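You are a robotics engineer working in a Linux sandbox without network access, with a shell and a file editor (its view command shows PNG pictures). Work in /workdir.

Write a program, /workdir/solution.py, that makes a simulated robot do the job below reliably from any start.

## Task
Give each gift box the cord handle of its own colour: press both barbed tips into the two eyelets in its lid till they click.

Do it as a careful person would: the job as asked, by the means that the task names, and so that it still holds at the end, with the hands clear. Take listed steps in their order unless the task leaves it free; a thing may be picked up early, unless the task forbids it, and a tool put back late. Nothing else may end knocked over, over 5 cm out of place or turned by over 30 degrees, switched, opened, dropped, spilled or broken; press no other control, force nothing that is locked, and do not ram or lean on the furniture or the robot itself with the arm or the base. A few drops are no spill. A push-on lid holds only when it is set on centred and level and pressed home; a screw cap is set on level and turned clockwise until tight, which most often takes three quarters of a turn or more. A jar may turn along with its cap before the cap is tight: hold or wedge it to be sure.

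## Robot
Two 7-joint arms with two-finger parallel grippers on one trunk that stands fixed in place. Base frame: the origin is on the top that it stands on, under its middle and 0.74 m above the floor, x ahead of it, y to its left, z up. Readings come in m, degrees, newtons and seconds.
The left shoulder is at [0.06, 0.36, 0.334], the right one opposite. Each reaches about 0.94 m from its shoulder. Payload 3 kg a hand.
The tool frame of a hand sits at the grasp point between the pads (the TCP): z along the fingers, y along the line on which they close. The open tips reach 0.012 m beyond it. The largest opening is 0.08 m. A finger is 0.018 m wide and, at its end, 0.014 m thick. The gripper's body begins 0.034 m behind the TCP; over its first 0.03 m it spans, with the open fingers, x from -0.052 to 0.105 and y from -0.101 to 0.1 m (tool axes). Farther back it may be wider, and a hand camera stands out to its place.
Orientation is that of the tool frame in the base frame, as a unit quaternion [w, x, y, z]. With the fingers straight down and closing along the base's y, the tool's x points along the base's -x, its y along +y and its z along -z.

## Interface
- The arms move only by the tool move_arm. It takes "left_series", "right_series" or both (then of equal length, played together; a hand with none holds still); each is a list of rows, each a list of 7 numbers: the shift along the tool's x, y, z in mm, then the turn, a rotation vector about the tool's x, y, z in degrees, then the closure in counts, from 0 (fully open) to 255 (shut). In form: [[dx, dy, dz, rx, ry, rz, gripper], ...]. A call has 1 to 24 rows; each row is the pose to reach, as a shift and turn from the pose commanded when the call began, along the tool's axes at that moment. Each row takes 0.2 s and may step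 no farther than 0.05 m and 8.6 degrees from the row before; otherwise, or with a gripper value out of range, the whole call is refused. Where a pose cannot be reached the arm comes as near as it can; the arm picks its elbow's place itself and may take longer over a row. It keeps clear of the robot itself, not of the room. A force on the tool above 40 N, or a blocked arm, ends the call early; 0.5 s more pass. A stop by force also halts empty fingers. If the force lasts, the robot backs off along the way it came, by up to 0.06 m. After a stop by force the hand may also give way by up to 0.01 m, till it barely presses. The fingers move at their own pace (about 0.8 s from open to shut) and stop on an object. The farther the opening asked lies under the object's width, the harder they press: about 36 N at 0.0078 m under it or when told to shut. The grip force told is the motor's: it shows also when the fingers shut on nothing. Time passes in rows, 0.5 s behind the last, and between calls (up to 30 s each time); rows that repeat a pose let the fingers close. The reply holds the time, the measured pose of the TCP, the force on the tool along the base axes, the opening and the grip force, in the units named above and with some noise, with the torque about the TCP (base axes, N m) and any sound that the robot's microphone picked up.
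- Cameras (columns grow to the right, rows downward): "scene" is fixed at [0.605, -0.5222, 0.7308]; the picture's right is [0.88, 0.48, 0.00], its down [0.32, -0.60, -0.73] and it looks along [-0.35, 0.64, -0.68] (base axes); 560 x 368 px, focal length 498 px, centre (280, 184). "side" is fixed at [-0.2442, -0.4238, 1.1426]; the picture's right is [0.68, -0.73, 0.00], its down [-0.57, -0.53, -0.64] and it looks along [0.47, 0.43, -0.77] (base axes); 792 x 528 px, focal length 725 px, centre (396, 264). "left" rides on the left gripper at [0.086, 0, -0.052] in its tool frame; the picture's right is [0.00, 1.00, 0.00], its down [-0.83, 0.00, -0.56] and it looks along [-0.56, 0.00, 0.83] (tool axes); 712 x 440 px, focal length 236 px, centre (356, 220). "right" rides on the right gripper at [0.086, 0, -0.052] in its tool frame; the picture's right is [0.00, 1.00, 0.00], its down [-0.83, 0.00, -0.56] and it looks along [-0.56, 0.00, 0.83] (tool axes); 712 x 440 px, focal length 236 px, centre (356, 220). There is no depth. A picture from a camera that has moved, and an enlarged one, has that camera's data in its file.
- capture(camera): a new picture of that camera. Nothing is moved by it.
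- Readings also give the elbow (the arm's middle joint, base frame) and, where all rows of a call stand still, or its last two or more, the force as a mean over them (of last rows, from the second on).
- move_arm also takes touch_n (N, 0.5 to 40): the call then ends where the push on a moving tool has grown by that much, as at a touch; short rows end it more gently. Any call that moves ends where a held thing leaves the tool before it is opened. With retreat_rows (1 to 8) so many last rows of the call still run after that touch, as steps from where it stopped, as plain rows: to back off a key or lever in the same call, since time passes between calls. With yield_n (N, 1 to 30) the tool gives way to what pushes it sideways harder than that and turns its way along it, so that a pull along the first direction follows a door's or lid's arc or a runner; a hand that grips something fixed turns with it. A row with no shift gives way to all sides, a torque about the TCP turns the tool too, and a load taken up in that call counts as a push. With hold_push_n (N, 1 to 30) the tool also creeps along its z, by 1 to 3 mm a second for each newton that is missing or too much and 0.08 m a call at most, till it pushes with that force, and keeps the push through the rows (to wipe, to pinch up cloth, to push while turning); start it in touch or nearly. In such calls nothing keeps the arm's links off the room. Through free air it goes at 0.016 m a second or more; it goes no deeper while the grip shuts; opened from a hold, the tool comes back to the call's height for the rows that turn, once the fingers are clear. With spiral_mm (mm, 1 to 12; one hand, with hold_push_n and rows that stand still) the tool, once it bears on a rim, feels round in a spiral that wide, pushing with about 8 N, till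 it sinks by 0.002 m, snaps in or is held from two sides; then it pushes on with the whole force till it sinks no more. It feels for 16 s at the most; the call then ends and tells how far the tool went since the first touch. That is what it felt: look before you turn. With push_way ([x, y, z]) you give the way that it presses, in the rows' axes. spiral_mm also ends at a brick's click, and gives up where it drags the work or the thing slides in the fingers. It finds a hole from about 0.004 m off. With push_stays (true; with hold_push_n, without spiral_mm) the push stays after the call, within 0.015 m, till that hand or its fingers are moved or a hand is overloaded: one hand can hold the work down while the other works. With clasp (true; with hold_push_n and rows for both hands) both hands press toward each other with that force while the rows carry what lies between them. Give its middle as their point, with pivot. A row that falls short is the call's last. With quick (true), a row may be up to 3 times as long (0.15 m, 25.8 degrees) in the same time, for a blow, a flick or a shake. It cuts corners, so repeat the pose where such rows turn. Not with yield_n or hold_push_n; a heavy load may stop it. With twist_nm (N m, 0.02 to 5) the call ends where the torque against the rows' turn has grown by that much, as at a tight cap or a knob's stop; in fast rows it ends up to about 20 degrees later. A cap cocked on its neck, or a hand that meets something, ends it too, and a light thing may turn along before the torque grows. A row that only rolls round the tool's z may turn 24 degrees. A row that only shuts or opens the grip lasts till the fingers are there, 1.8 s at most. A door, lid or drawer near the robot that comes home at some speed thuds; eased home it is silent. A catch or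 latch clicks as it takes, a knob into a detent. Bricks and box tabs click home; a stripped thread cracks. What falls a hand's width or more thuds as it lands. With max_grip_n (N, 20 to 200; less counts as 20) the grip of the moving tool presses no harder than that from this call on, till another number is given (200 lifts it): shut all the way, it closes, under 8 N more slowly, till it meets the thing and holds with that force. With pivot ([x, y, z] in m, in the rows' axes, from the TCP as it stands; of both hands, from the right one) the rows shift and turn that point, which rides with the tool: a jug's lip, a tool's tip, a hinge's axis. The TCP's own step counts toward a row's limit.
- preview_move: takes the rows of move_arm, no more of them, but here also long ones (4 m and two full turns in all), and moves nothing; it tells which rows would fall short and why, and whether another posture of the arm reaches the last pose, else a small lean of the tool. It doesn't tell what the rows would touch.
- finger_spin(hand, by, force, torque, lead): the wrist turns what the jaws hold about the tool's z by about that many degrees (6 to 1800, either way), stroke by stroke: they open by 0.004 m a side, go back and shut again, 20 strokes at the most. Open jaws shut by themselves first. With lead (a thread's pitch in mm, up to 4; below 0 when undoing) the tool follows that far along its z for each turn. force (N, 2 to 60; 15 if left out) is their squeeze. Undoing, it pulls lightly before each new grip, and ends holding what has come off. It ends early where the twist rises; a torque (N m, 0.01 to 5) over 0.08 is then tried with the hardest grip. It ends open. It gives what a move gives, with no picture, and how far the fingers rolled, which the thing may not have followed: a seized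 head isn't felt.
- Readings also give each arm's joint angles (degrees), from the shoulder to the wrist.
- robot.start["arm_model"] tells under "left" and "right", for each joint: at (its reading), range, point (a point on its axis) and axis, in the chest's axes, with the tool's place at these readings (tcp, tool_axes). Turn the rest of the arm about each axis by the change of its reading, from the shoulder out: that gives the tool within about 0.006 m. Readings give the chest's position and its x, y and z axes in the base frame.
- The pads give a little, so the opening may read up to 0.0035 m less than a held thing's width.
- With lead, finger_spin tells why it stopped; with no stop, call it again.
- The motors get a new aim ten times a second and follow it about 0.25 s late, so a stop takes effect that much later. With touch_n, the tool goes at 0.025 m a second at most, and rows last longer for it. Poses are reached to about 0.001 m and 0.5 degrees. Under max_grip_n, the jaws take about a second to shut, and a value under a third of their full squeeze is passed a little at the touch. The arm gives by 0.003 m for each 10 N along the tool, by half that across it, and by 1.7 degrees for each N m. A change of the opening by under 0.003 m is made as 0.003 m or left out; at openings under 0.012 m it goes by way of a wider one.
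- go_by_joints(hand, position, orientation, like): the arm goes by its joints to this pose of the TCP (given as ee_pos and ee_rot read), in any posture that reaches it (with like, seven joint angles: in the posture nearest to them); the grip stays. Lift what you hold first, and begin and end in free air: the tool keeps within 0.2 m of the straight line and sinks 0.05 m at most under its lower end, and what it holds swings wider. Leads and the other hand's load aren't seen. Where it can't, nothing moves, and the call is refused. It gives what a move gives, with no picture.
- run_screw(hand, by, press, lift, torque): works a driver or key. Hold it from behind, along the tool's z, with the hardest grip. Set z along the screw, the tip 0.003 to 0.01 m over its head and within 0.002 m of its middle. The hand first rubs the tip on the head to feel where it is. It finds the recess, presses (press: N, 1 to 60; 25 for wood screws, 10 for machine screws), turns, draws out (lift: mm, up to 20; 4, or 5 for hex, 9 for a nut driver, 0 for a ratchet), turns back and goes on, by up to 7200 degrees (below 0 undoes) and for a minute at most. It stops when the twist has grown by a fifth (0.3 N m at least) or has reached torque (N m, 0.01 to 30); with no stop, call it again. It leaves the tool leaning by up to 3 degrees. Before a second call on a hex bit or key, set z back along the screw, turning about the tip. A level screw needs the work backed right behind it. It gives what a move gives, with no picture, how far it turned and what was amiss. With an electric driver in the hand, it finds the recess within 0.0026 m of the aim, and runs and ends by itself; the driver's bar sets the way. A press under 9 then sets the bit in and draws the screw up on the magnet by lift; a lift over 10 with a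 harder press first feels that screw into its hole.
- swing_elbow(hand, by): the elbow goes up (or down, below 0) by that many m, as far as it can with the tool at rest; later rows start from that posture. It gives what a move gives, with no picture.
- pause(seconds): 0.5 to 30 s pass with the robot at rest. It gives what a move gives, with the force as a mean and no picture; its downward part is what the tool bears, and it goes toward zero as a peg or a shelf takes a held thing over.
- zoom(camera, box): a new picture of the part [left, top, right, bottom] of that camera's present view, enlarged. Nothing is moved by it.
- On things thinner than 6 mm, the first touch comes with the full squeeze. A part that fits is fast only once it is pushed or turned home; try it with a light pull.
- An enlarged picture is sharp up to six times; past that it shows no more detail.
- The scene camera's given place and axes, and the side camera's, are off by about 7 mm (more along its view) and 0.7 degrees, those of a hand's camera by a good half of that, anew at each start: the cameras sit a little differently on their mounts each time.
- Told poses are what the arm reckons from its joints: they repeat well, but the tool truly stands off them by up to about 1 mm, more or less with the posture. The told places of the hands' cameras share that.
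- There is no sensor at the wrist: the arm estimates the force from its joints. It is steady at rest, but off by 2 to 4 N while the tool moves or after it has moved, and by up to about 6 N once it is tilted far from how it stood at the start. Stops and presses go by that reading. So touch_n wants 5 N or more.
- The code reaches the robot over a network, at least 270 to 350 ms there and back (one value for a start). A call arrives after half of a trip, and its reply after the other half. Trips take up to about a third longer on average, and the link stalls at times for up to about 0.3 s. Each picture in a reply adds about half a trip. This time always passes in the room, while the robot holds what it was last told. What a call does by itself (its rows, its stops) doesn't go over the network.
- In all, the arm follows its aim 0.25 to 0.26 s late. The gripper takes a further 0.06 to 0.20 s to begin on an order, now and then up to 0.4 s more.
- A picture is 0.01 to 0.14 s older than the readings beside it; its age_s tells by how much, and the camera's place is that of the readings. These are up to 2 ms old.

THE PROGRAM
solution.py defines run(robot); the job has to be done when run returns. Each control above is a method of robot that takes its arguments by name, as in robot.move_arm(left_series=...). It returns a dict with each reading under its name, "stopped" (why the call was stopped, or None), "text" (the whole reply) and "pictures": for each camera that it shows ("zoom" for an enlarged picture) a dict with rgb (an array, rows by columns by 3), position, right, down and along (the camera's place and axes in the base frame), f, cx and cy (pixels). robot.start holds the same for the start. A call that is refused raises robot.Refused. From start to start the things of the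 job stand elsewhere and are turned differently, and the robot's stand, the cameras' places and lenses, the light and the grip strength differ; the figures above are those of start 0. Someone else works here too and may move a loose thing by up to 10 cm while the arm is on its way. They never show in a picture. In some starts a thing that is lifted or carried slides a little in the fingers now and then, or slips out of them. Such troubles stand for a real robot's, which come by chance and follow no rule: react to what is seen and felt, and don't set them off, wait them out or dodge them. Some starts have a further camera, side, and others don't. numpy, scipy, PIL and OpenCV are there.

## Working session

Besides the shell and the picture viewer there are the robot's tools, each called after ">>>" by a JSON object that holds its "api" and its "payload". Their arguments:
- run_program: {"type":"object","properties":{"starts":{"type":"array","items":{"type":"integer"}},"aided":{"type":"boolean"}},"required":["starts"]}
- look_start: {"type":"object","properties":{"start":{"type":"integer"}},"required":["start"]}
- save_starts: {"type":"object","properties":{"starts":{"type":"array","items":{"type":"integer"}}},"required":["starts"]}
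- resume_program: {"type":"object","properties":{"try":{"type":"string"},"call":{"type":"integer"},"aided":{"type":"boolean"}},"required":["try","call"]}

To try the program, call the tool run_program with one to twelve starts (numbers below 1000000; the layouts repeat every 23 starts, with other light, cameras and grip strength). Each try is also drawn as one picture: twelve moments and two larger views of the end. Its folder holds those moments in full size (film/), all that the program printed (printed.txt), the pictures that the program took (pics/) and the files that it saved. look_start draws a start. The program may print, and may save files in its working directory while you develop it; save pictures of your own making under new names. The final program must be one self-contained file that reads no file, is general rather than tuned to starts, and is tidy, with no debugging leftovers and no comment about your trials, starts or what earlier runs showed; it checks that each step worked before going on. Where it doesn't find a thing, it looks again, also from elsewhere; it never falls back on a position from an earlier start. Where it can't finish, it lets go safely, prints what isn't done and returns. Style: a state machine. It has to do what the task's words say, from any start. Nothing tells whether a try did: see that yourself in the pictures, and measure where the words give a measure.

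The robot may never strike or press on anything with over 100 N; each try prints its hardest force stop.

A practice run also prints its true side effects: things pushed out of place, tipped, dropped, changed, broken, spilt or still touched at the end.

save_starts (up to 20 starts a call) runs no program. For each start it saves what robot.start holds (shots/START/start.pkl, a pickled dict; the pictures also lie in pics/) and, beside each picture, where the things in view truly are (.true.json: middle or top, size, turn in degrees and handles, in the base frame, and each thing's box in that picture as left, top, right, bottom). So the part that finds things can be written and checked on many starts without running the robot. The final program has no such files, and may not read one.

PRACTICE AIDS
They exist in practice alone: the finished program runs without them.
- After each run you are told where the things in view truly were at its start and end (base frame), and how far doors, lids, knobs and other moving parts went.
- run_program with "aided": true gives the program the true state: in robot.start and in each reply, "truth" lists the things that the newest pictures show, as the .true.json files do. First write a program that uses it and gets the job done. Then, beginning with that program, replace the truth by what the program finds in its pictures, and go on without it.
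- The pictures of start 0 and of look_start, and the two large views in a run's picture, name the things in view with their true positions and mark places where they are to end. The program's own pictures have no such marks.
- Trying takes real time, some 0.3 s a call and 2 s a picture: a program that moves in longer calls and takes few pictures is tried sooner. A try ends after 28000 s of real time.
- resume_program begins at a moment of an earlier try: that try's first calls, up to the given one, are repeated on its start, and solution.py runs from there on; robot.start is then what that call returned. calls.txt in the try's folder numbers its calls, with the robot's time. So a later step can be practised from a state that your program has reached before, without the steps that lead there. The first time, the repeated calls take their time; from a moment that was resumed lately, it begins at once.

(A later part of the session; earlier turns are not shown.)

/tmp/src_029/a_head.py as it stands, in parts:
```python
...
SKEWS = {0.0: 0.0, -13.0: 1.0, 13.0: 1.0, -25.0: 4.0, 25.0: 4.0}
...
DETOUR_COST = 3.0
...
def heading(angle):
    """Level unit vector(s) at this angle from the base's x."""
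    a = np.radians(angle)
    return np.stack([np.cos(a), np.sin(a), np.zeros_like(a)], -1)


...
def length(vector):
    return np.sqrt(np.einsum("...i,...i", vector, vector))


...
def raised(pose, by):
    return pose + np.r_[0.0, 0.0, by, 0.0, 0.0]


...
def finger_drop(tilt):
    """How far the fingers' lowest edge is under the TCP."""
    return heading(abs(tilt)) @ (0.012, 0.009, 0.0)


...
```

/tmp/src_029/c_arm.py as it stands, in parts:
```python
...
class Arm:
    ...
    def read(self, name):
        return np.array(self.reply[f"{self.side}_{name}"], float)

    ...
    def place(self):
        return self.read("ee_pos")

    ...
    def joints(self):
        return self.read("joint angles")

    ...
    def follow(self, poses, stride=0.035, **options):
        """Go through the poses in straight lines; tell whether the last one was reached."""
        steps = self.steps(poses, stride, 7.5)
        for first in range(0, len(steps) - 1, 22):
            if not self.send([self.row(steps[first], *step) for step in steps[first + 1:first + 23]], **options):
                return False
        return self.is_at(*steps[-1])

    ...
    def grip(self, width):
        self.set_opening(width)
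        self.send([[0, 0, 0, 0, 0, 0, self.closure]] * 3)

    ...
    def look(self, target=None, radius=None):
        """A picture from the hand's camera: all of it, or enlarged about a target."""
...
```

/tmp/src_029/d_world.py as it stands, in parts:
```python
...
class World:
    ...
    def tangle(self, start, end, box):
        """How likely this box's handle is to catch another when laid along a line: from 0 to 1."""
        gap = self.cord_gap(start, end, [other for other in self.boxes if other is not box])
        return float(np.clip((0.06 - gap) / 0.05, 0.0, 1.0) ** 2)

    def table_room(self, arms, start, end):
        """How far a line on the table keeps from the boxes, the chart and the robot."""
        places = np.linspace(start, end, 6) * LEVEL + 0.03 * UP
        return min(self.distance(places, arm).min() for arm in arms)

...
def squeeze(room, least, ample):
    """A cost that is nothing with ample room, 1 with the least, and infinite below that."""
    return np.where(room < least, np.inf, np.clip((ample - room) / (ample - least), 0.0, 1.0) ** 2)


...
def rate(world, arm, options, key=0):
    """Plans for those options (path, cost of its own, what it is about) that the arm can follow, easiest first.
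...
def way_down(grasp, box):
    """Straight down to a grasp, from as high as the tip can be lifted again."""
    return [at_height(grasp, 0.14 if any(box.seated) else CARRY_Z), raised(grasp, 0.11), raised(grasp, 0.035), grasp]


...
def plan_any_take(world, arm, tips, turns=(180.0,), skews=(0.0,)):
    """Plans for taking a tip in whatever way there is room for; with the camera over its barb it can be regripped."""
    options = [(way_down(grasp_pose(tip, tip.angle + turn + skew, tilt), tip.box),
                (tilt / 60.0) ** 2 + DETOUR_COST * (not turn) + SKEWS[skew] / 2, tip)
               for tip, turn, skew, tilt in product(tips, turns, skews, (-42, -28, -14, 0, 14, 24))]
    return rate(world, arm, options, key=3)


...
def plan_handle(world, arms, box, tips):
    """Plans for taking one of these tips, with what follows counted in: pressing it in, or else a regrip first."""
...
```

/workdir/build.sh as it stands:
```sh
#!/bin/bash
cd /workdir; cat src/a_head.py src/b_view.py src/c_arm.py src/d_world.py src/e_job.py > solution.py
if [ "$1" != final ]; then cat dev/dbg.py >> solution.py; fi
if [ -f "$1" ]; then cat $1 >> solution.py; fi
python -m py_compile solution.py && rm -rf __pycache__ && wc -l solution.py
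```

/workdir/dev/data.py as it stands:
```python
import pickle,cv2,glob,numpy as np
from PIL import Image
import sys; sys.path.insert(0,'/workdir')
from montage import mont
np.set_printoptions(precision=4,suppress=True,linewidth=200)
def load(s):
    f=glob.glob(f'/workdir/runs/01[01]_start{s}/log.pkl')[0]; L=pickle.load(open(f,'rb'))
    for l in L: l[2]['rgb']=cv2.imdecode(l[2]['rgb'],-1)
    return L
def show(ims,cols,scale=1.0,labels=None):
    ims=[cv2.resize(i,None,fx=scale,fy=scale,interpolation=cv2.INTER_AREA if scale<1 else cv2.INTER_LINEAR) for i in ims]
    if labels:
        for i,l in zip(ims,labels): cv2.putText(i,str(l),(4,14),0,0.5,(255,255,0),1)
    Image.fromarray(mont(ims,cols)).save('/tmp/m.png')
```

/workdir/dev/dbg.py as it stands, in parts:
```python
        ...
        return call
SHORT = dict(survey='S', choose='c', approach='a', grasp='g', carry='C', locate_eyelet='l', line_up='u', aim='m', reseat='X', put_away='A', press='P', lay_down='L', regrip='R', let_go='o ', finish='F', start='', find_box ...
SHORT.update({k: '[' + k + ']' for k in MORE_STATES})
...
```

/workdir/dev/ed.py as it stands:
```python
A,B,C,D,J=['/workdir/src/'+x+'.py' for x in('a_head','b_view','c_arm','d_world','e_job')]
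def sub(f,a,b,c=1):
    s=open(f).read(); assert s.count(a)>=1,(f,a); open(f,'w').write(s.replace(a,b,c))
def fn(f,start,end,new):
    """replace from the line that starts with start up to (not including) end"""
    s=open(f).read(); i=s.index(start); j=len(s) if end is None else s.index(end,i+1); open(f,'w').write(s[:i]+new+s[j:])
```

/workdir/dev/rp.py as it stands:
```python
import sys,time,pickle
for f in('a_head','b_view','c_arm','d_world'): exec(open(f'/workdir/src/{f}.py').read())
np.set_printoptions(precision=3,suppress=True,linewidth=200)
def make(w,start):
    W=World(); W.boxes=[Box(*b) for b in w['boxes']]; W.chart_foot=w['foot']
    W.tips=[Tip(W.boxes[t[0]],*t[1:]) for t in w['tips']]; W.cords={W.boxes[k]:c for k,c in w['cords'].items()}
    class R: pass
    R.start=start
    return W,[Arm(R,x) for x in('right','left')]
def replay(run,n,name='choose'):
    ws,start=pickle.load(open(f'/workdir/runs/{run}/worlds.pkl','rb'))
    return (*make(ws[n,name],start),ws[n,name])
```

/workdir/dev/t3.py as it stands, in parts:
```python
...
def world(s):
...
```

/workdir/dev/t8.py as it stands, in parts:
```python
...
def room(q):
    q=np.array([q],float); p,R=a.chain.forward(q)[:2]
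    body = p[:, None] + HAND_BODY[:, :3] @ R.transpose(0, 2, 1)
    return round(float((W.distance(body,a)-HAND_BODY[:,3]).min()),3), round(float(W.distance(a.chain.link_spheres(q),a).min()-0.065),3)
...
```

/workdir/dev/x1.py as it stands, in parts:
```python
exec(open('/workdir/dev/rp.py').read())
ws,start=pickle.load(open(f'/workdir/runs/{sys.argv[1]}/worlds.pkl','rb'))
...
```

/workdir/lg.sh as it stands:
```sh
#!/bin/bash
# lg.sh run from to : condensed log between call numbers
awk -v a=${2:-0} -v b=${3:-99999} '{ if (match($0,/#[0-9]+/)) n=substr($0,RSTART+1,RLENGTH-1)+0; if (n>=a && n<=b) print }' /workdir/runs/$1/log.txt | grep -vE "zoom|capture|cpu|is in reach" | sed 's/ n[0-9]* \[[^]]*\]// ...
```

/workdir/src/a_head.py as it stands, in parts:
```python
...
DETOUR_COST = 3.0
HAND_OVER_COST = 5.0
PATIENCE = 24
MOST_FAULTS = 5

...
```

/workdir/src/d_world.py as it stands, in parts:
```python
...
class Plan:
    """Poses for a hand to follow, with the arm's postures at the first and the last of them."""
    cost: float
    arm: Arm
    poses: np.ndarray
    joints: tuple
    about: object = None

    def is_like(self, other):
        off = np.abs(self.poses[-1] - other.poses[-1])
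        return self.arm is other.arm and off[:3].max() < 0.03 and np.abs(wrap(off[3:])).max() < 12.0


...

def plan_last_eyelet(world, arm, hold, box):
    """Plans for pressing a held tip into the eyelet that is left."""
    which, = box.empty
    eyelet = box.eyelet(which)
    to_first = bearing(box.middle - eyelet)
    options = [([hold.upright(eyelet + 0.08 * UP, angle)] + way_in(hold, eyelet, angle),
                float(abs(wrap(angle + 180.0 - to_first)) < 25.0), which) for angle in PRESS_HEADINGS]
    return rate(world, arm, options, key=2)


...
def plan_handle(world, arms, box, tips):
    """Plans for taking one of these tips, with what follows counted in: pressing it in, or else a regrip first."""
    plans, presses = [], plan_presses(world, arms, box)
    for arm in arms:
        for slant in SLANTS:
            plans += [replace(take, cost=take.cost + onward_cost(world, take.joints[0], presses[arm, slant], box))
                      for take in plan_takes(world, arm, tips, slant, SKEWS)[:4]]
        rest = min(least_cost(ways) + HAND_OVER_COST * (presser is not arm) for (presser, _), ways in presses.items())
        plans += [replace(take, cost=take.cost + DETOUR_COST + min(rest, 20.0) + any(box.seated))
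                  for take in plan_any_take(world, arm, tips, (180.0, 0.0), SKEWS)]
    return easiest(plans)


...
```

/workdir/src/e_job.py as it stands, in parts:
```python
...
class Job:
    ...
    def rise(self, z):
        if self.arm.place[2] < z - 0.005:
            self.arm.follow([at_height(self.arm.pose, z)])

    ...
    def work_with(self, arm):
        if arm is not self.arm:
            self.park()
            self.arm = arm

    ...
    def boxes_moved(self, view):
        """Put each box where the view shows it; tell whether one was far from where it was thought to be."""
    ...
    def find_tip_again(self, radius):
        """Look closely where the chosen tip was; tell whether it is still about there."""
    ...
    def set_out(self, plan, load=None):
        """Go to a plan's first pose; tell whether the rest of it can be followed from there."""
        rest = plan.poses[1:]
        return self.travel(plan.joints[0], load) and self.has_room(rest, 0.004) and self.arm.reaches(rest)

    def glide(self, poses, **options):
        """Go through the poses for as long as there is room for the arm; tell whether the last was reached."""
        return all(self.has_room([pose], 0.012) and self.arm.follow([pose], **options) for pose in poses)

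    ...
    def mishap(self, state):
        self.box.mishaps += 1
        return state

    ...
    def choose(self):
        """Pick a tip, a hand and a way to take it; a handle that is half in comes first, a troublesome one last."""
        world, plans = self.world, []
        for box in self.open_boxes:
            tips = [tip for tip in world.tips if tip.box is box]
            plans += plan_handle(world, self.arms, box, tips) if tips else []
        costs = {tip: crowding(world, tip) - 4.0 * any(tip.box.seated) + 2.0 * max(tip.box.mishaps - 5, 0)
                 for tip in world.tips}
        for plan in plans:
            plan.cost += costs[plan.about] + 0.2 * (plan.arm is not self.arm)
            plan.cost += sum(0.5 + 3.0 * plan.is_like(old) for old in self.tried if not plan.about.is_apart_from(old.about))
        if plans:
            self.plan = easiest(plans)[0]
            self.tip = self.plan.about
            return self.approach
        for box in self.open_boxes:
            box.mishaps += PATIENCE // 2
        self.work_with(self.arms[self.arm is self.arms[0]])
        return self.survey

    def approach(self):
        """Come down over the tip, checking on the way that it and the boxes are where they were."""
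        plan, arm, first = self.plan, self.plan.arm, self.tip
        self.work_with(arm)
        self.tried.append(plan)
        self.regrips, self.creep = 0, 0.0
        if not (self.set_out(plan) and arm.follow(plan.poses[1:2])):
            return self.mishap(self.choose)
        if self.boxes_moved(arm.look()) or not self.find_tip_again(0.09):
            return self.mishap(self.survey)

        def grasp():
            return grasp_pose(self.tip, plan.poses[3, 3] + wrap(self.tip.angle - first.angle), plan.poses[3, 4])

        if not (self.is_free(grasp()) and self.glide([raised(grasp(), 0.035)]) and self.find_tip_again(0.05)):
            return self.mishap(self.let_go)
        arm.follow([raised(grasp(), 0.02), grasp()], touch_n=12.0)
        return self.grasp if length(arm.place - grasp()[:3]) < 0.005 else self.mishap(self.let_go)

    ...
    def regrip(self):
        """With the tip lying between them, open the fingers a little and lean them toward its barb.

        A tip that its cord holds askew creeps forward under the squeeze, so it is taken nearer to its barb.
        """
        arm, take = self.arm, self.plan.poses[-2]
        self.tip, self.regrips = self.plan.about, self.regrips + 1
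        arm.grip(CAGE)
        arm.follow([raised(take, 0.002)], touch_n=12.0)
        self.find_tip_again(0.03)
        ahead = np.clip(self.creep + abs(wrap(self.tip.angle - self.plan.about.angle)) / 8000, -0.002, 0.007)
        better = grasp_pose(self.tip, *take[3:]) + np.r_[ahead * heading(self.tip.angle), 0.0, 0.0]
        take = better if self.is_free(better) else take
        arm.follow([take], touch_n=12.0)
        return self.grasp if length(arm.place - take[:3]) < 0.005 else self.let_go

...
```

```bash
cd /workdir; ls runs | grep 029; ./lg.sh 029_start142 196 226 200 | head -70
```

```text
029_start120
029_start121
029_start142
029_start161
029_start162
029_start163
029_start164
029_start165
029_start166
029_start167
029_start168
029_start169
 #196 430.1 move_arm l -> [ 0.2972 -0.1611 0.124 ] F [1.2 0.1 0.7] w 0.0281 q [ 64. 22. 1. 123. -0. 35. 79.]
 tip [ 0.2786 -0.1657 0.0063] -> along 0.3 side 0.4 turn -1 s1.26
 #199 432.9 move_arm l -> [ 0.2975 -0.1611 0.0489] F [1. 1.5 0.5] w 0.0281 q [ 65. 32. 1. 121. -1. 27. 80.]
 tip [ 0.2783 -0.1659 0.0063] -> along 0.8 side 0.3 turn -2 s1.24
 #201 435.8 move_arm l -> [ 0.2961 -0.1628 0.0138] F [2.7 0. 0.3] w 0.0281 q [ 64. 37. 1. 119. -2. 24. 78.]
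grasp @435.8 #201
 #202 437.7 move_arm l -> [ 0.296 -0.1627 0.0138] F [ 2.4 -0.4 0.1] w 0.0113 q [ 64. 37. 1. 119. -2. 24. 78.]
 #203 439.0 move_arm l -> [ 0.296 -0.1622 0.0508] F [1.2 0.1 0.8] w 0.0113 q [ 64. 31. 2. 121. -2. 28. 78.]
 hold [30.7593 0. 7.613 ] 0.2 -> [30.3641 1.3309 7.128 ] 0.2 y0.6
carry @439.0 #204
 #205 443.1 move_arm l -> [ 0.2957 -0.1613 0.13 ] F [ 1.6 -0.1 1. ] w 0.0113 q [ 64. 21. 2. 123. -1. 36. 77.]
 hold [30.3641 1.3309 7.128 ] 0.2 -> [30.5744 1.1618 7.3913] 0.2 y0.6
 plan left hue -17 cost 0.3 first [ 0.297 -0.161 0.14 13.92 0. ] last [ 0.297 -0.161 0.014 13.92 0. ] about 
lay_down @443.1 #206
 #207 455.7 go_by_joints l -> [ 0.2948 -0.162 0.12 ] F [ 2.1 0. -0.6] w 0.0113 q [ 37. 23. 24. 130. -63. 14. -112.]
 #209 457.8 move_arm l -> [ 0.2948 -0.1621 0.0412] F [ 1.2 -0.2 -0.8] w 0.0113 q [ 46. 35. 13. 122. -85. 9. -92.]
 #210 459.7 move_arm l -> [ 0.2948 -0.1619 0.0178] F [0.7 0.1 2.7] w 0.0113 q [ 47. 38. 12. 120. -90. 9. -87.]
 plan left hue -17 cost 8.6 first [ 0.295 -0.162 0.12 490. -22.206] last [ 0.298 -0.168 0.14 490. -36. ] about 
regrip @459.7 #210
 #211 461.6 move_arm l -> [ 0.2948 -0.162 0.0178] F [ 1.6 -0.4 2.4] w 0.0183 q [ 47. 38. 12. 120. -90. 9. -87.]
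 #212 462.9 move_arm l -> [ 0.298 -0.168 0.0182] F [-0.4 -0.4 3.3] w 0.0181 q [ 43. 39. 19. 118. -131. 19. -48.]
 tip [ 0.3104 -0.1824 0.0063] -> along 5.6 side -1.3 turn -22 s1.31
 #214 464.9 move_arm l -> [ 0.3015 -0.1747 0.0175] F [0.3 2.9 8.6] w 0.0185 q [ 44. 40. 18. 117. -130. 18. -50.]
grasp @464.9 #214
 #215 466.5 move_arm l -> [ 0.3023 -0.1749 0.0174] F [0.5 2.3 6.7] w 0.0073 q [ 44. 40. 18. 117. -129. 18. -50.]
 #216 469.2 move_arm l -> [ 0.3022 -0.1749 0.0184] F [-1.3 0.7 -0.4] w 0.0181 q [ 44. 40. 18. 117. -129. 18. -50.]
 #217 470.9 move_arm l -> [ 0.3021 -0.1748 0.0187] F [-1.2 0.1 0.1] w 0.0021 q [ 44. 40. 18. 117. -129. 18. -50.]
let_go @470.9 #217
 #218 472.7 move_arm l -> [ 0.302 -0.1748 0.0181] F [-0.7 -0.2 1.3] w 0.0281 q [ 44. 40. 18. 117. -129. 19. -50.]
 #219 475.0 move_arm l -> [ 0.2796 -0.1475 0.088 ] F [ 1.1 0. -1.1] w 0.0281 q [ 43. 26. 18. 127. -124. 14. -52.]
 #220 476.7 move_arm l -> [ 0.2796 -0.1478 0.2004] F [ 0.7 0.4 -1.5] w 0.0281 q [ 45. 9. 15. 136. -87. 8. -86.]
survey @476.7 #220
 #221 480.8 go_by_joints l -> [ 0.3632 -0. 0.4216] F [1.2 0.5 1. ] w 0.0281 q [ 43. -7. 0. 112. 14. 90. 42.]
 boxes -75 [0.4229 0.0959] 84.9 [0 0] m0; -17 [ 0.4327 -0.0758] 88.1 [1 0] m4; 126 [ 0.4323 -0.2324] 103.8 [1 1] m2
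 tips -75 [ 0.358 -0.102 0.006] 8 s1.22 c0; -75 [ 0.35 -0.043 0.006] 8 s1.19 c0; -17 [ 0.305 -0.199 0.006] -96 s1.20 c0
choose @480.8 #222
 plan right hue -17 cost 8.8 first [ 0.307 -0.18 0.14 -121.143 -42. ] last [ 0.307 -0.18 0.016 -121.143 -42. ] about 
approach @480.8 #222
 #223 491.5 go_by_joints l -> [0.2995 0.3604 0.6853] F [1.5 1.1 0.6] w 0.0281 q [ 0. -40. -0. 100. 0. 120. 0.]
choose @491.5 #223
 plan right hue -75 cost 10.4 first [ 0.331 -0.046 0.34 188.157 -36. ] last [ 0.331 -0.046 0.016 188.157 -36. ] about 
approach @491.5 #223
 #224 501.4 go_by_joints r -> [ 0.3312 -0.0459 0.3401] F [ 0.3 -2.2 1.3] w 0.0279 q [ 45. -35. 9. 159. -37. 35. -107.]
 #226 504.1 move_arm r -> [ 0.331 -0.045 0.1254] F [-1.2 -0.7 2.5] w 0.0279 q [ 21. 2. 29. 154. -101. 24. -43.]
```

```bash
cd /workdir; cat dev/sh.py; python dev/sh.py 029_start142 3 0.7 "n in (194,197,204,213,222)"; ls runs/029_start142
```

```text
import sys,pickle,cv2,numpy as np,glob
sys.path.insert(0,'/workdir/dev')
from data import show
def shots(run):
    S=pickle.load(open(glob.glob(f'/workdir/runs/{run}')[0]+'/shots.pkl','rb'))
    for s in S: s['pic']['rgb']=cv2.imdecode(s['pic']['rgb'],-1)
    return S
if __name__=='__main__':
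    # sh.py run cols scale filter(expr on s)
    S=[s for s in shots(sys.argv[1]) if eval(sys.argv[4],dict(s,np=np,r=s['args'][1] if s['args'] else 0))]
    show([s['pic']['rgb'] for s in S],int(sys.argv[2]),float(sys.argv[3]),['%d %s'%(s['n'],s['state']) for s in S]); print(len(S))
4
calls.txt
film
film.png
log.txt
pics
printed.txt
shots.pkl
solution.py
worlds.pkl
```

View /tmp/m.png

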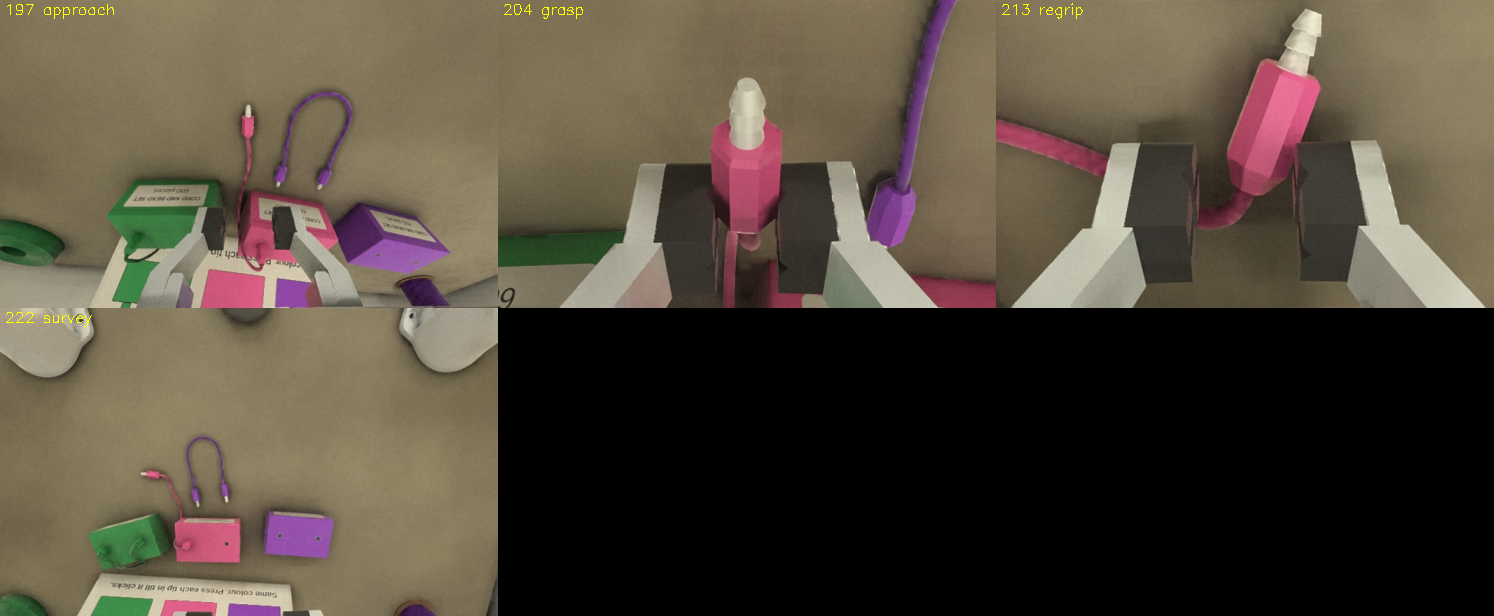

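```bash
cd /workdir; cat dev/x13.py; python dev/x13.py 24 55 150 | tail -70
```

```text
import sys,glob,re,pickle,numpy as np
wrap=lambda a:(a+180)%360-180
nums=lambda s:np.array([float(x) for x in re.findall(r'-?\d+\.?\d*(?:e-?\d+)?',s)])
ax=lambda s:np.array([np.cos(np.radians(s)),0,np.sin(np.radians(s))])
out=[]
for d in sorted(glob.glob('/workdir/runs/0*')):
    if int(d.split('/')[-1][:3])<int(sys.argv[1]): continue
    try: ws,_=pickle.load(open(d+'/worlds.pkl','rb'))
    except Exception: continue
    L=open(d+'/log.txt').read().split('\n')
    st=[(i,l.split()[0],int(l.split('#')[1])) for i,l in enumerate(L) if re.match(r'^[a-z_]+ @',l)]
    for k,(i,name,n) in enumerate(st):
        if name!='lay_down' or (n,name) not in ws or st[k+1][1]!='regrip': continue
        if '028_start142' in d and n>200: continue
        w=ws[n,name]; b=w['boxes'][w['box']]
        pl=[x for x in L[i:st[k+1][0]] if x.startswith('  plan')]
        if not pl or not any(b[3]): continue
        last=nums(re.findall(r'last \[([^\]]*)\]',pl[0])[0])
        a=b[1]+(b[3].index(True)-.5)*.072*np.array([np.cos(np.radians(b[2])),np.sin(np.radians(b[2])),0])
        v=last[:2]-a[:2]; o=np.degrees(np.arctan2(v[1],v[0])); turn=wrap(last[3]+180-o)
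        if not int(sys.argv[2])<=abs(turn)<=int(sys.argv[3]): continue
        R=L[st[k+1][0]:st[k+2][0]]; tip=[x for x in R if x.startswith('    tip')]
        F=[nums(x.split(' F ')[1].split(']')[0])[2] for x in R if 'move_arm' in x]
        H=[x for x in L[st[k+2][0]:st[k+3][0]] if x.startswith('    hold') and 'None' not in x]
        h=np.r_[nums(H[0].split('->')[1]),0] if H else None
        print(d[-12:],n,'out %4.0f turn %4.0f r %.3f tilt %3.0f'%(o,turn,np.hypot(*v),last[4]),'was %3.0f'%w['hold'][1],'Fz',F,tip[0].split('->')[1] if tip else '','| stick %.1f yaw %.0f'%(h[:3]@ax(h[3]),h[4]) if H else 'LOST')
024_start100 181 out  157 turn -107 r 0.144 tilt -43 was  14 Fz [np.float64(2.1), np.float64(-0.1), np.float64(-1.1)]  along 0.5 side -3.2 turn 25 s1.29 | stick 32.0 yaw 0
024_start100 301 out -145 turn  145 r 0.145 tilt -43 was  21 Fz [np.float64(0.7), np.float64(1.0), np.float64(1.4)]  along 1.3 side 3.5 turn -31 s1.30 | stick 36.0 yaw 0
024_start100 314 out -145 turn  145 r 0.145 tilt -43 was  43 Fz [np.float64(1.4), np.float64(0.3), np.float64(0.5)]  along 2.4 side 2.4 turn -24 s1.31 | stick 35.3 yaw 0
024_start103 182 out -165 turn  145 r 0.145 tilt -36 was  -0 Fz [np.float64(3.1), np.float64(2.4), np.float64(6.2)]  along 2.3 side -0.5 turn -24 s1.26 LOST
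/024_start73 191 out -155 turn  145 r 0.145 tilt -36 was   0 Fz [np.float64(2.8), np.float64(3.0), np.float64(5.8)]  along 3.0 side -1.7 turn -16 s1.28 | stick 33.9 yaw 0
/024_start73 212 out -157 turn  107 r 0.144 tilt -36 was  36 Fz [np.float64(0.7), np.float64(0.8), np.float64(0.2)]  along -2.6 side 3.4 turn -12 s1.25 | stick 30.8 yaw 0
/024_start77 84 out  138 turn -108 r 0.145 tilt -36 was  14 Fz [np.float64(1.5), np.float64(0.6), np.float64(1.1)]  along -1.2 side -2.9 turn 12 s1.25 | stick 30.7 yaw 0
/024_start77 195 out  158 turn -108 r 0.145 tilt -43 was  14 Fz [np.float64(2.2), np.float64(2.5), np.float64(1.1)]  along 1.9 side -2.3 turn 29 s1.27 | stick 33.0 yaw 0
/024_start93 99 out -155 turn  145 r 0.145 tilt -36 was -14 Fz [np.float64(0.5), np.float64(-1.4), np.float64(-0.6)]  along 0.5 side 1.7 turn -20 s1.27 | stick 33.8 yaw 0
/024_start93 207 out -127 turn  107 r 0.144 tilt -50 was  34 Fz [np.float64(-0.8), np.float64(-1.5), np.float64(-1.1)]  along 1.6 side 0.2 turn -17 s1.29 | stick 32.5 yaw 0
025_start103 182 out -165 turn  145 r 0.145 tilt -36 was -14 Fz [np.float64(5.5), np.float64(0.6), np.float64(4.8)]  along 5.9 side 0.6 turn 34 s1.18 LOST
026_start103 164 out -165 turn  145 r 0.145 tilt -36 was -14 Fz [np.float64(4.2), np.float64(4.7), np.float64(7.4)]  along 5.4 side 1.1 turn 34 s1.09 LOST
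027_start119 187 out -157 turn  107 r 0.144 tilt -50 was   0 Fz [np.float64(0.8), np.float64(0.7), np.float64(-0.9)]  along -0.7 side 0.7 turn -22 s1.27 | stick 33.3 yaw 2
027_start123 85 out  137 turn -107 r 0.144 tilt -36 was  -0 Fz [np.float64(-0.3), np.float64(0.7), np.float64(0.4)]  along -3.1 side -1.9 turn 19 s1.22 | stick 35.2 yaw 1
027_start123 106 out  137 turn -107 r 0.144 tilt -36 was  34 Fz [np.float64(0.4), np.float64(-0.1), np.float64(1.4)]  along -2.5 side 1.7 turn 7 s1.16 | stick 30.4 yaw 0
027_start124 261 out  167 turn -107 r 0.144 tilt -50 was   0 Fz [np.float64(0.2), np.float64(2.0), np.float64(2.3)]  along 3.3 side -1.8 turn 30 s1.29 | stick 38.7 yaw -1
027_start124 276 out  177 turn -107 r 0.145 tilt -50 was  50 Fz [np.float64(2.3), np.float64(1.3), np.float64(7.0)]  along 3.8 side -2.1 turn 24 s1.29 | stick 35.1 yaw 2
028_start138 308 out -137 turn  107 r 0.145 tilt -50 was  25 Fz [np.float64(-0.3), np.float64(0.3), np.float64(-0.3)]  along -0.8 side 3.2 turn -12 s1.25 | stick 33.0 yaw 1
028_start142 178 out -157 turn  107 r 0.144 tilt -36 was  -0 Fz [np.float64(-0.4), np.float64(-0.7), np.float64(-1.0)]  not found | stick 35.9 yaw 3
028_start142 191 out -157 turn  107 r 0.144 tilt -36 was  35 Fz [np.float64(-0.2), np.float64(-0.5), np.float64(-1.3)]  along 2.9 side 5.9 turn -28 s1.30 | stick 37.4 yaw 10
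028_start144 247 out  163 turn  107 r 0.144 tilt -50 was   0 Fz [np.float64(-0.2), np.float64(1.7), np.float64(3.4)]  along -0.7 side 2.9 turn -17 s1.25 | stick 32.2 yaw 1
028_start144 275 out  117 turn -107 r 0.144 tilt -43 was  48 Fz [np.float64(-0.9), np.float64(-0.6), np.float64(-0.5)]  along 1.7 side -0.2 turn 26 s1.22 | stick 35.4 yaw 2
028_start144 291 out  137 turn -107 r 0.145 tilt -43 was  42 Fz [np.float64(-0.3), np.float64(-1.3), np.float64(-0.8)]  along 1.0 side 3.4 turn 2 s1.26 | stick 30.6 yaw -0
028_start146 87 out -147 turn  107 r 0.144 tilt -36 was -24 Fz [np.float64(0.0), np.float64(1.5), np.float64(2.5)]  along -3.6 side -0.0 turn -7 s1.23 | stick 32.3 yaw -2
028_start147 260 out  168 turn -108 r 0.144 tilt -50 was  -0 Fz [np.float64(0.8), np.float64(-1.3), np.float64(1.1)]  along -0.4 side -1.6 turn 11 s1.22 | stick 31.1 yaw 0
029_start142 206 out -157 turn  107 r 0.145 tilt -36 was   0 Fz [np.float64(2.4), np.float64(3.3), np.float64(8.6)]  along 5.6 side -1.3 turn -22 s1.31 LOST
029_start165 317 out -157 turn  107 r 0.145 tilt -43 was  14 Fz [np.float64(0.5), np.float64(-0.4), np.float64(0.0)]  along 1.5 side 2.4 turn -8 s1.27 | stick 32.0 yaw -1
029_start169 88 out  137 turn -107 r 0.145 tilt -36 was  -0 Fz [np.float64(1.4), np.float64(2.0), np.float64(2.0)]  along -1.1 side -2.3 turn 9 s1.29 | stick 28.8 yaw 1
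```

```bash
cd /workdir; cp -r src /tmp/src_031; cat > /tmp/e.py <<'EOF'
exec(open('/workdir/dev/ed.py').read())
sub(J,'''        arm.follow([raised(take, 0.002)], touch_n=12.0)
        self.find_tip_again(0.03)''','''        arm.follow([raised(arm.pose, 0.004), raised(take, 0.005)], touch_n=12.0)
        self.find_tip_again(0.03)''')
sub(J,'''        arm.follow([take], touch_n=12.0)
        return self.grasp if length(arm.place - take[:3])''','''        arm.follow([raised(take, 0.005), take], touch_n=12.0)
        return self.grasp if length(arm.place - take[:3])''')
sub(J,'''        """With the tip lying between them, open the fingers a little and lean them toward its barb.
''','''        """With the tip lying between them, open the fingers a little, lift them off its cord and lean them over.
''')
sub(D,'''def plan_last_eyelet(''','''def plan_sweeps(world, arm, tips):
    """Plans for pushing any of these tips toward the open table, the fingers passing over its cord."""
    options = []
    for tip, way in product(tips, range(105, 256, 15)):
        start, end = (tip.middle + far * heading(way) for far in (-0.024, 0.04))
        cost = 2.0 * abs(heading(way) @ heading(tip.angle)) + 4.0 * world.tangle(start, end, tip.box)
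        cost += 3.0 * squeeze(world.table_room([arm], end, end), 0.03, 0.12)
        for turn, tilt in product((0, -30, 30, 180), (0.0, 20.0, -20.0)) if np.isfinite(cost) else ():
            first, last = (np.r_[place[:2], finger_drop(tilt) + 0.005, way + 180 + turn, tilt] for place in (start, end))
            options.append((way_down(first, tip.box) + [last], cost, tip))
    return [replace(plan, is_sweep=True) for plan in rate(world, arm, options, key=3)]


def plan_last_eyelet(''')
sub(D,'''    about: object = None

''','''    about: object = None
    is_sweep: bool = False

''')
sub(D,'''    """Plans for taking one of these tips, with what follows counted in: pressing it in, or else a regrip first."""''',
'''    """Plans for getting at one of these tips, with what follows counted in: the press, or else a regrip first."""''')
sub(D,'''        plans += [replace(take, cost=take.cost + DETOUR_COST + min(rest, 20.0) + any(box.seated))
                  for take in plan_any_take(world, arm, tips, (180.0, 0.0), SKEWS)]
''','''        detours = plan_any_take(world, arm, tips, (180.0, 0.0), SKEWS)
        detours += plan_sweeps(world, arm, tips) if box.mishaps or not detours else []
        rest = DETOUR_COST + min(rest, 20.0) + any(box.seated)
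        plans += [replace(plan, cost=plan.cost + rest + SWEEP_COST * plan.is_sweep) for plan in detours]
''')
sub(A,'''HAND_OVER_COST = 5.0
''','''HAND_OVER_COST = 5.0
SWEEP_COST = 9.0
''')
sub(J,'''            return self.approach
        for box in self.open_boxes:''','''            self.tried.append(self.plan)
            self.work_with(self.plan.arm)
            return self.sweep if self.plan.is_sweep else self.approach
        for box in self.open_boxes:''')
sub(J,'''        plan, arm, first = self.plan, self.plan.arm, self.tip
        self.work_with(arm)
        self.tried.append(plan)
''','''        plan, arm, first = self.plan, self.arm, self.tip
''')
sub(J,'''    def approach(self):''','''    def sweep(self):
        """With the fingers shut, push a tip that no hand can take out to where there is room."""
        arm, poses = self.arm, self.plan.poses
        if not (self.set_out(self.plan) and arm.follow(poses[1:2])):
            return self.mishap(self.choose)
        if not self.boxes_moved(arm.look()):
            arm.grip(0.0)
            self.glide(poses[2:], touch_n=8.0)
            self.rise(0.12)
        return self.mishap(self.let_go)

    def approach(self):''')
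sub('/workdir/dev/dbg.py',"brush='b')","brush='b', sweep='W')")
EOF
python /tmp/e.py; cat > /tmp/t.py <<'EOF'
exec(open('/workdir/dev/rp.py').read())
W,arms,w=replay('029_start142',222,'choose')
box=W.boxes[1]; tips=[t for t in W.tips if t.box is box]
t=time.time(); P=plan_handle(W,arms,box,tips); print(time.time()-t,len(P))
for p in P[:8]: print(round(p.cost,1),p.arm.side,p.is_sweep,p.poses[3],p.poses[-1],p.joints[0].round())
EOF
python /tmp/t.py
```

```text
0.8393094539642334 147
12.6 right False [   0.307   -0.18     0.016 -121.143  -42.   ] [   0.307   -0.18     0.016 -121.143  -42.   ] [ 74. -22. -45. 169. 148.  12.   1.]
13.5 left True [  0.33   -0.187   0.019 360.     20.   ] [  0.266  -0.187   0.019 360.     20.   ] [ 87.  25. -22. 120. -19.  30.  84.]
13.6 left True [  0.329  -0.193   0.019 345.     20.   ] [  0.267  -0.176   0.019 345.     20.   ] [ 74.  24.  -9. 121. -28.  25.  76.]
13.8 left True [  0.33   -0.187   0.019 540.    -20.   ] [  0.266  -0.187   0.019 540.    -20.   ] [ 66.  24.  -0. 119. -34.  34. -86.]
13.8 left True [  0.33   -0.187   0.019 540.    -20.   ] [  0.266  -0.187   0.019 540.    -20.   ] [ 40.  27.  28. 117. -50.  41. -77.]
13.9 left True [  0.329  -0.193   0.019 525.    -20.   ] [  0.267  -0.176   0.019 525.    -20.   ] [  64.   23.    1.  121.  -36.   27. -100.]
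13.9 left True [  0.329  -0.193   0.019 525.    -20.   ] [  0.267  -0.176   0.019 525.    -20.   ] [ 46.  25.  19. 119. -47.  32. -93.]
13.9 left True [  0.33   -0.187   0.019 540.    -20.   ] [  0.266  -0.187   0.019 540.    -20.   ] [ 22.  34.  48. 116. -62.  49. -71.]
```

```bash
cd /workdir; python dev/mkres.py 4 029_start142:222:choose 029_start142:206:lay_down; ./build.sh /tmp/res.py; grep -n "#22[0-3] " runs/029_start142/log.txt | head; sed -n '200,226p' runs/029_start142/calls.txt | cut -c1-90
```

```text
029_start142:222:choose -> call ['221'] + ['222zoom']
029_start142:206:lay_down -> call ['205'] + ['206zoom']
1912 solution.py
403:    #220 476.7 move_arm l n4 [ 65.7   1.1 -90.7   0.5   0.    0.3 165.8] -> [ 0.2796 -0.1478  0.2004] F [ 0.7  0.4 -1.5] w 0.0281 q [ 45.   9.  15. 136. -87.   8. -86.]
406:    #221 480.8 go_by_joints l like [ 44.  -7.  -0. 112.  14.  90.  42.] -> [ 0.3632 -0.      0.4216] F [1.2 0.5 1. ] w 0.0281 q [ 43.  -7.   0. 112.  14.  90.  42.]
407:    #222 480.8 zoom l
415:    #223 491.5 go_by_joints l like [  0. -40.   0. 100.   0. 120.   0.] -> [0.2995 0.3604 0.6853] F [1.5 1.1 0.6] w 0.0281 q [  0. -40.  -0. 100.   0. 120.   0.]
200 433.2 s zoom
201 435.8 s move_arm
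202 437.7 s move_arm
203 439.0 s move_arm
204 439.4 s zoom
205 443.1 s move_arm
206 443.6 s zoom
207 455.7 s go_by_joints
208 456.1 s preview_move
209 457.8 s move_arm
210 459.7 s move_arm
211 461.6 s move_arm
212 462.9 s move_arm
213 463.3 s zoom
214 464.9 s move_arm
215 466.5 s move_arm
216 469.2 s move_arm
217 470.9 s move_arm
218 472.7 s move_arm
219 475.0 s move_arm
220 476.7 s move_arm
221 480.8 s go_by_joints
222 481.2 s zoom
223 491.5 s go_by_joints
224 501.4 s go_by_joints
225 501.8 s preview_move
226 504.1 s move_arm
```

>>> {"api": "resume_program", "payload": {"try": "029_start142", "call": 221, "aided": true}}

```text
start 142: the program ran to its end; ended at 800 s after 160 calls; force stops 0; side effects: none; picture: runs/032_start142/film.png
truly, at the start (base frame, m): purple cord handle middle [0.278, -0.085, 0.003]; purple cord tip middle [0.343, -0.045, 0.007], turned -82.0 degrees; purple cord tip middle [0.351, -0.105, 0.007], turned -82.0 degrees; pink cord handle middle [0.226, -0.205, 0.003]; pink cord tip middle [0.284, -0.156, 0.007], turned -72.0 degrees; pink cord tip middle [0.302, -0.213, 0.007], turned -72.0 degrees; green cord handle middle [0.181, 0.021, 0.003]; green cord tip middle [0.254, 0.043, 0.007], turned -96.0 degrees; green cord tip middle [0.247, -0.017, 0.007], turned -96.0 degrees; green gift box middle [0.432, -0.234, 0.03], turned -76.0 degrees; handle chart middle [0.617, -0.124, 0.113], turned -94.0 degrees; purple gift box middle [0.421, 0.095, 0.03], turned -95.0 degrees; pink gift box middle [0.431, -0.077, 0.03], turned -92.0 degrees; purple cord spool middle [0.635, 0.38, 0.045], turned -90.0 degrees; green webbing roll middle [0.625, -0.53, 0.013], turned -90.0 degrees
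truly, at the end (base frame, m): purple cord handle middle [0.451, 0.091, 0.062]; purple cord tip middle [0.424, 0.13, 0.066], turned 9.0 degrees; purple cord tip middle [0.418, 0.058, 0.066], turned 29.0 degrees; pink cord handle middle [0.444, -0.076, 0.075]; pink cord tip middle [0.432, -0.041, 0.066], turned -41.0 degrees; pink cord tip middle [0.43, -0.113, 0.066], turned 21.0 degrees; green cord handle middle [0.463, -0.228, 0.062]; green cord tip middle [0.441, -0.269, 0.066], turned 128.0 degrees; green cord tip middle [0.423, -0.199, 0.066], turned -28.0 degrees; pink gift box middle [0.431, -0.077, 0.03], turned -92.0 degrees; purple gift box middle [0.421, 0.095, 0.03], turned -95.0 degrees
case 029_start142:222:choose
799 s cacWo ScagCLRgClubmPo ScagClumPo ScagClubmPo S [2, 2, 2]
```

```bash
cd /workdir; ./lg.sh 032_start142 222 245 200 | head -50; python dev/sh.py 032_start142 3 0.7 "n<256"
```

```text
choose @0.0 #222
 #223 492.4 go_by_joints l -> [0.299 0.3603 0.6854] F [ 0.9 -0.3 -0.1] w 0.0281 q [ 0. -40. -0. 100. 0. 120. -0.]
 plan right hue -17 cost 8.8 first [ 0.307 -0.18 0.14 -121.143 -42. ] last [ 0.307 -0.18 0.016 -121.143 -42. ] about 
approach @492.4 #223
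choose @492.4 #223
 #224 499.4 go_by_joints r -> [ 0.2994 -0.3603 0.6853] F [-2. -0.9 -0.2] w 0.0279 q [ 0. -40. -0. 100. 0. 120. 0.]
 plan left hue -17 cost 10.2 first [ 0.33 -0.187 0.14 360. 20. ] last [ 0.266 -0.187 0.019 360. 20. ] about 
sweep @499.4 #224
 #225 503.0 go_by_joints l -> [ 0.3301 -0.1862 0.1397] F [ 1.6 -0.7 0.3] w 0.0281 q [ 86. 25. -20. 120. -20. 31. 85.]
 #227 504.5 move_arm l -> [ 0.33 -0.1866 0.1298] F [ 1.9 -0.8 -0.5] w 0.0281 q [ 86. 26. -20. 120. -20. 29. 85.]
 #229 507.1 move_arm l -> [ 0.3299 -0.1866 0.1299] F [ 2.1 -0.8 -0.4] w 0.0000 q [ 86. 26. -20. 120. -20. 29. 85.]
 #230 511.0 move_arm l -> [ 0.3294 -0.1874 0.0543] F [ 0.6 0.9 -1.4] w 0.0000 q [ 85. 36. -20. 118. -20. 22. 88.]
 #231 513.4 move_arm l -> [ 0.3299 -0.1858 0.0192] F [ 1.7 -0.6 0.2] w 0.0000 q [ 85. 41. -19. 116. -20. 19. 89.]
 #232 516.8 move_arm l -> [ 0.2663 -0.1869 0.0195] F [ 2. 0.4 -0.1] w 0.0000 q [ 92. 39. -21. 120. -20. 19. 96.]
 #233 518.3 move_arm l -> [ 0.2652 -0.1861 0.12 ] F [ 1.3 0.1 -1.9] w 0.0000 q [ 94. 25. -22. 124. -21. 29. 92.]
let_go @518.3 #233
 #234 520.2 move_arm l -> [ 0.2654 -0.1865 0.1197] F [0.7 0.2 0. ] w 0.0279 q [ 94. 25. -22. 124. -22. 29. 93.]
 #235 522.4 move_arm l -> [ 0.2448 -0.1867 0.2009] F [ 1.2 -0.9 -1. ] w 0.0279 q [ 96. 14. -22. 124. -23. 40. 92.]
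survey @522.4 #235
 #236 524.8 go_by_joints l -> [0.3632 0.0002 0.422 ] F [1.5 0.4 2.6] w 0.0279 q [ 76. -9. -30. 112. 10. 89. 45.]
 boxes -75 [0.4229 0.0958] 84.8 [0 0] m0; -17 [ 0.4327 -0.0761] 88.1 [1 0] m6; 126 [ 0.4323 -0.2324] 103.8 [1 1] m2
 tips -75 [ 0.358 -0.102 0.006] 8 s1.22 c0; -75 [ 0.35 -0.043 0.006] 10 s1.20 c0; -17 [ 0.245 -0.19 0.006] -141 s1.18 c0
choose @524.8 #237
 plan left hue -17 cost 2.3 first [ 0.26 -0.178 0.14 38.544 0. ] last [ 0.26 -0.178 0.014 38.544 0. ] about 
approach @524.8 #237
 #238 539.6 go_by_joints l -> [ 0.2603 -0.178 0.1401] F [-0.1 0.4 0.3] w 0.0279 q [ 90. 22. -21. 122. 12. 38. 100.]
 #240 541.1 move_arm l -> [ 0.2603 -0.178 0.1232] F [0.9 0.6 0.6] w 0.0279 q [ 89. 24. -20. 122. 14. 36. 99.]
 tip [ 0.2451 -0.1898 0.0063] -> along -0.1 side 0.4 turn -1 s1.28
 #243 544.0 move_arm l -> [ 0.26 -0.1776 0.0497] F [0.5 0.9 0.1] w 0.0279 q [ 86. 33. -16. 121. 17. 28. 95.]
 tip [ 0.2451 -0.1897 0.0063] -> along 0.8 side 0.0 turn -0 s1.24
 #245 547.0 move_arm l -> [ 0.2593 -0.179 0.0139] F [1.7 0.6 1. ] w 0.0279 q [ 85. 38. -13. 119. 19. 25. 94.]
grasp @547.0 #245
7
```

View /tmp/m.png

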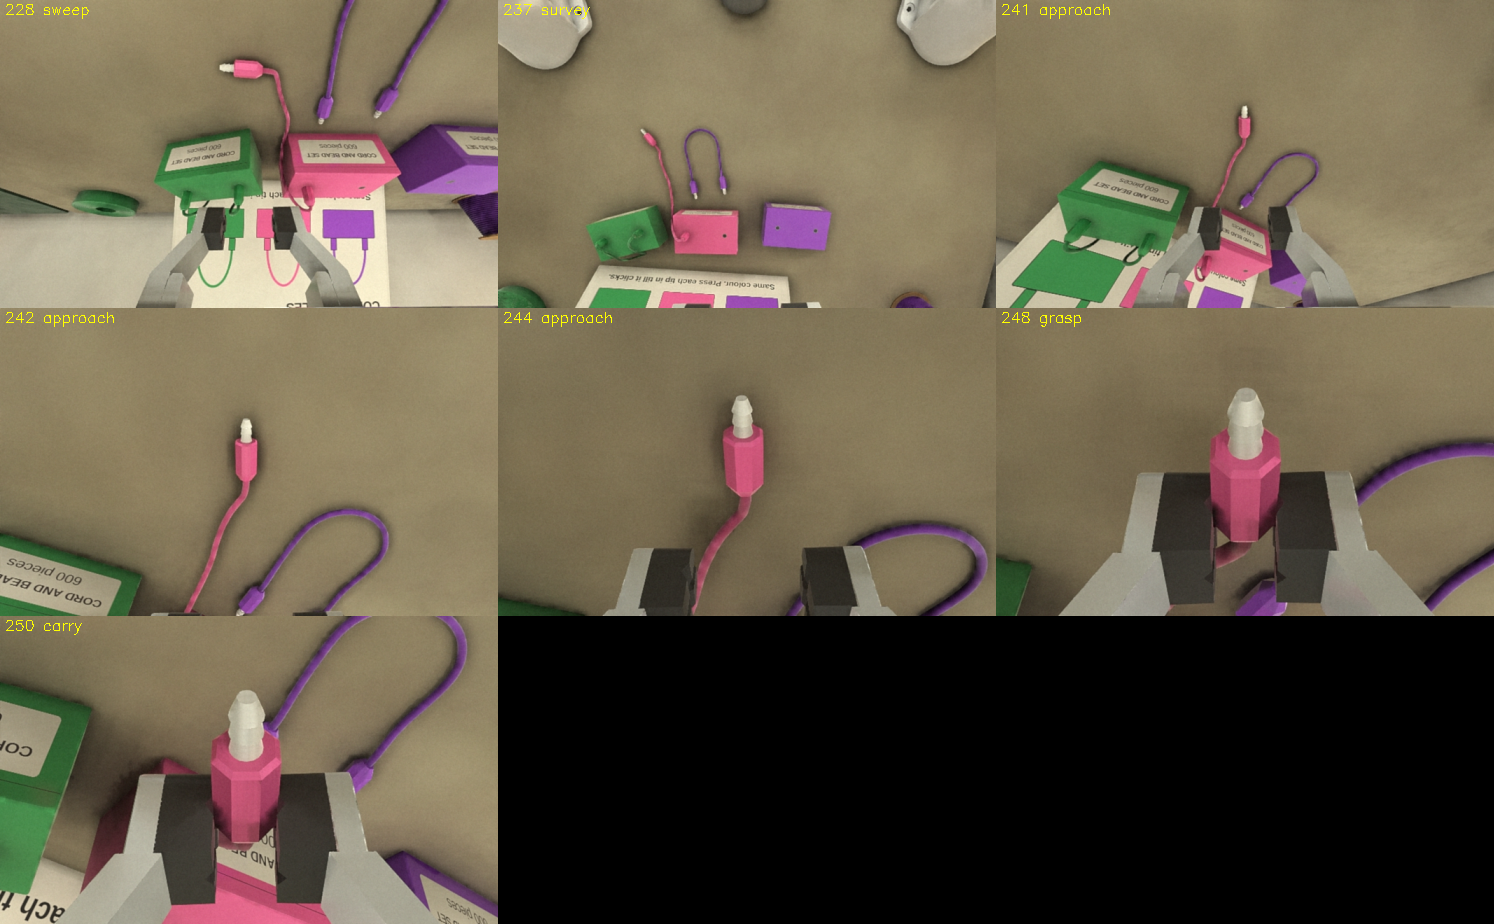

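>>> {"api": "resume_program", "payload": {"try": "029_start142", "call": 205, "aided": true}}

```text
start 142: the program ran to its end; ended at 723 s after 149 calls; force stops 0; side effects: none; picture: runs/033_start142/film.png
truly, at the start (base frame, m): purple cord handle middle [0.278, -0.085, 0.003]; purple cord tip middle [0.343, -0.045, 0.007], turned -82.0 degrees; purple cord tip middle [0.351, -0.105, 0.007], turned -82.0 degrees; pink cord handle middle [0.226, -0.205, 0.003]; pink cord tip middle [0.284, -0.156, 0.007], turned -72.0 degrees; pink cord tip middle [0.302, -0.213, 0.007], turned -72.0 degrees; green cord handle middle [0.181, 0.021, 0.003]; green cord tip middle [0.254, 0.043, 0.007], turned -96.0 degrees; green cord tip middle [0.247, -0.017, 0.007], turned -96.0 degrees; green gift box middle [0.432, -0.234, 0.03], turned -76.0 degrees; handle chart middle [0.617, -0.124, 0.113], turned -94.0 degrees; purple gift box middle [0.421, 0.095, 0.03], turned -95.0 degrees; pink gift box middle [0.431, -0.077, 0.03], turned -92.0 degrees; purple cord spool middle [0.635, 0.38, 0.045], turned -90.0 degrees; green webbing roll middle [0.625, -0.53, 0.013], turned -90.0 degrees
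truly, at the end (base frame, m): purple cord handle middle [0.437, 0.102, 0.073]; purple cord tip middle [0.424, 0.13, 0.066], turned 8.0 degrees; purple cord tip middle [0.418, 0.059, 0.066], turned 39.0 degrees; pink cord handle middle [0.448, -0.071, 0.074]; pink cord tip middle [0.432, -0.041, 0.066], turned 47.0 degrees; pink cord tip middle [0.43, -0.113, 0.066], turned 21.0 degrees; green cord handle middle [0.463, -0.228, 0.062]; green cord tip middle [0.441, -0.269, 0.066], turned 128.0 degrees; green cord tip middle [0.423, -0.199, 0.066], turned -28.0 degrees; pink gift box middle [0.431, -0.077, 0.03], turned -92.0 degrees; purple gift box middle [0.421, 0.095, 0.03], turned -95.0 degrees
case 029_start142:206:lay_down
722 s LRgClubmPo ScagClumPo ScagCLRgClubmPXPo S [2, 2, 2]
```

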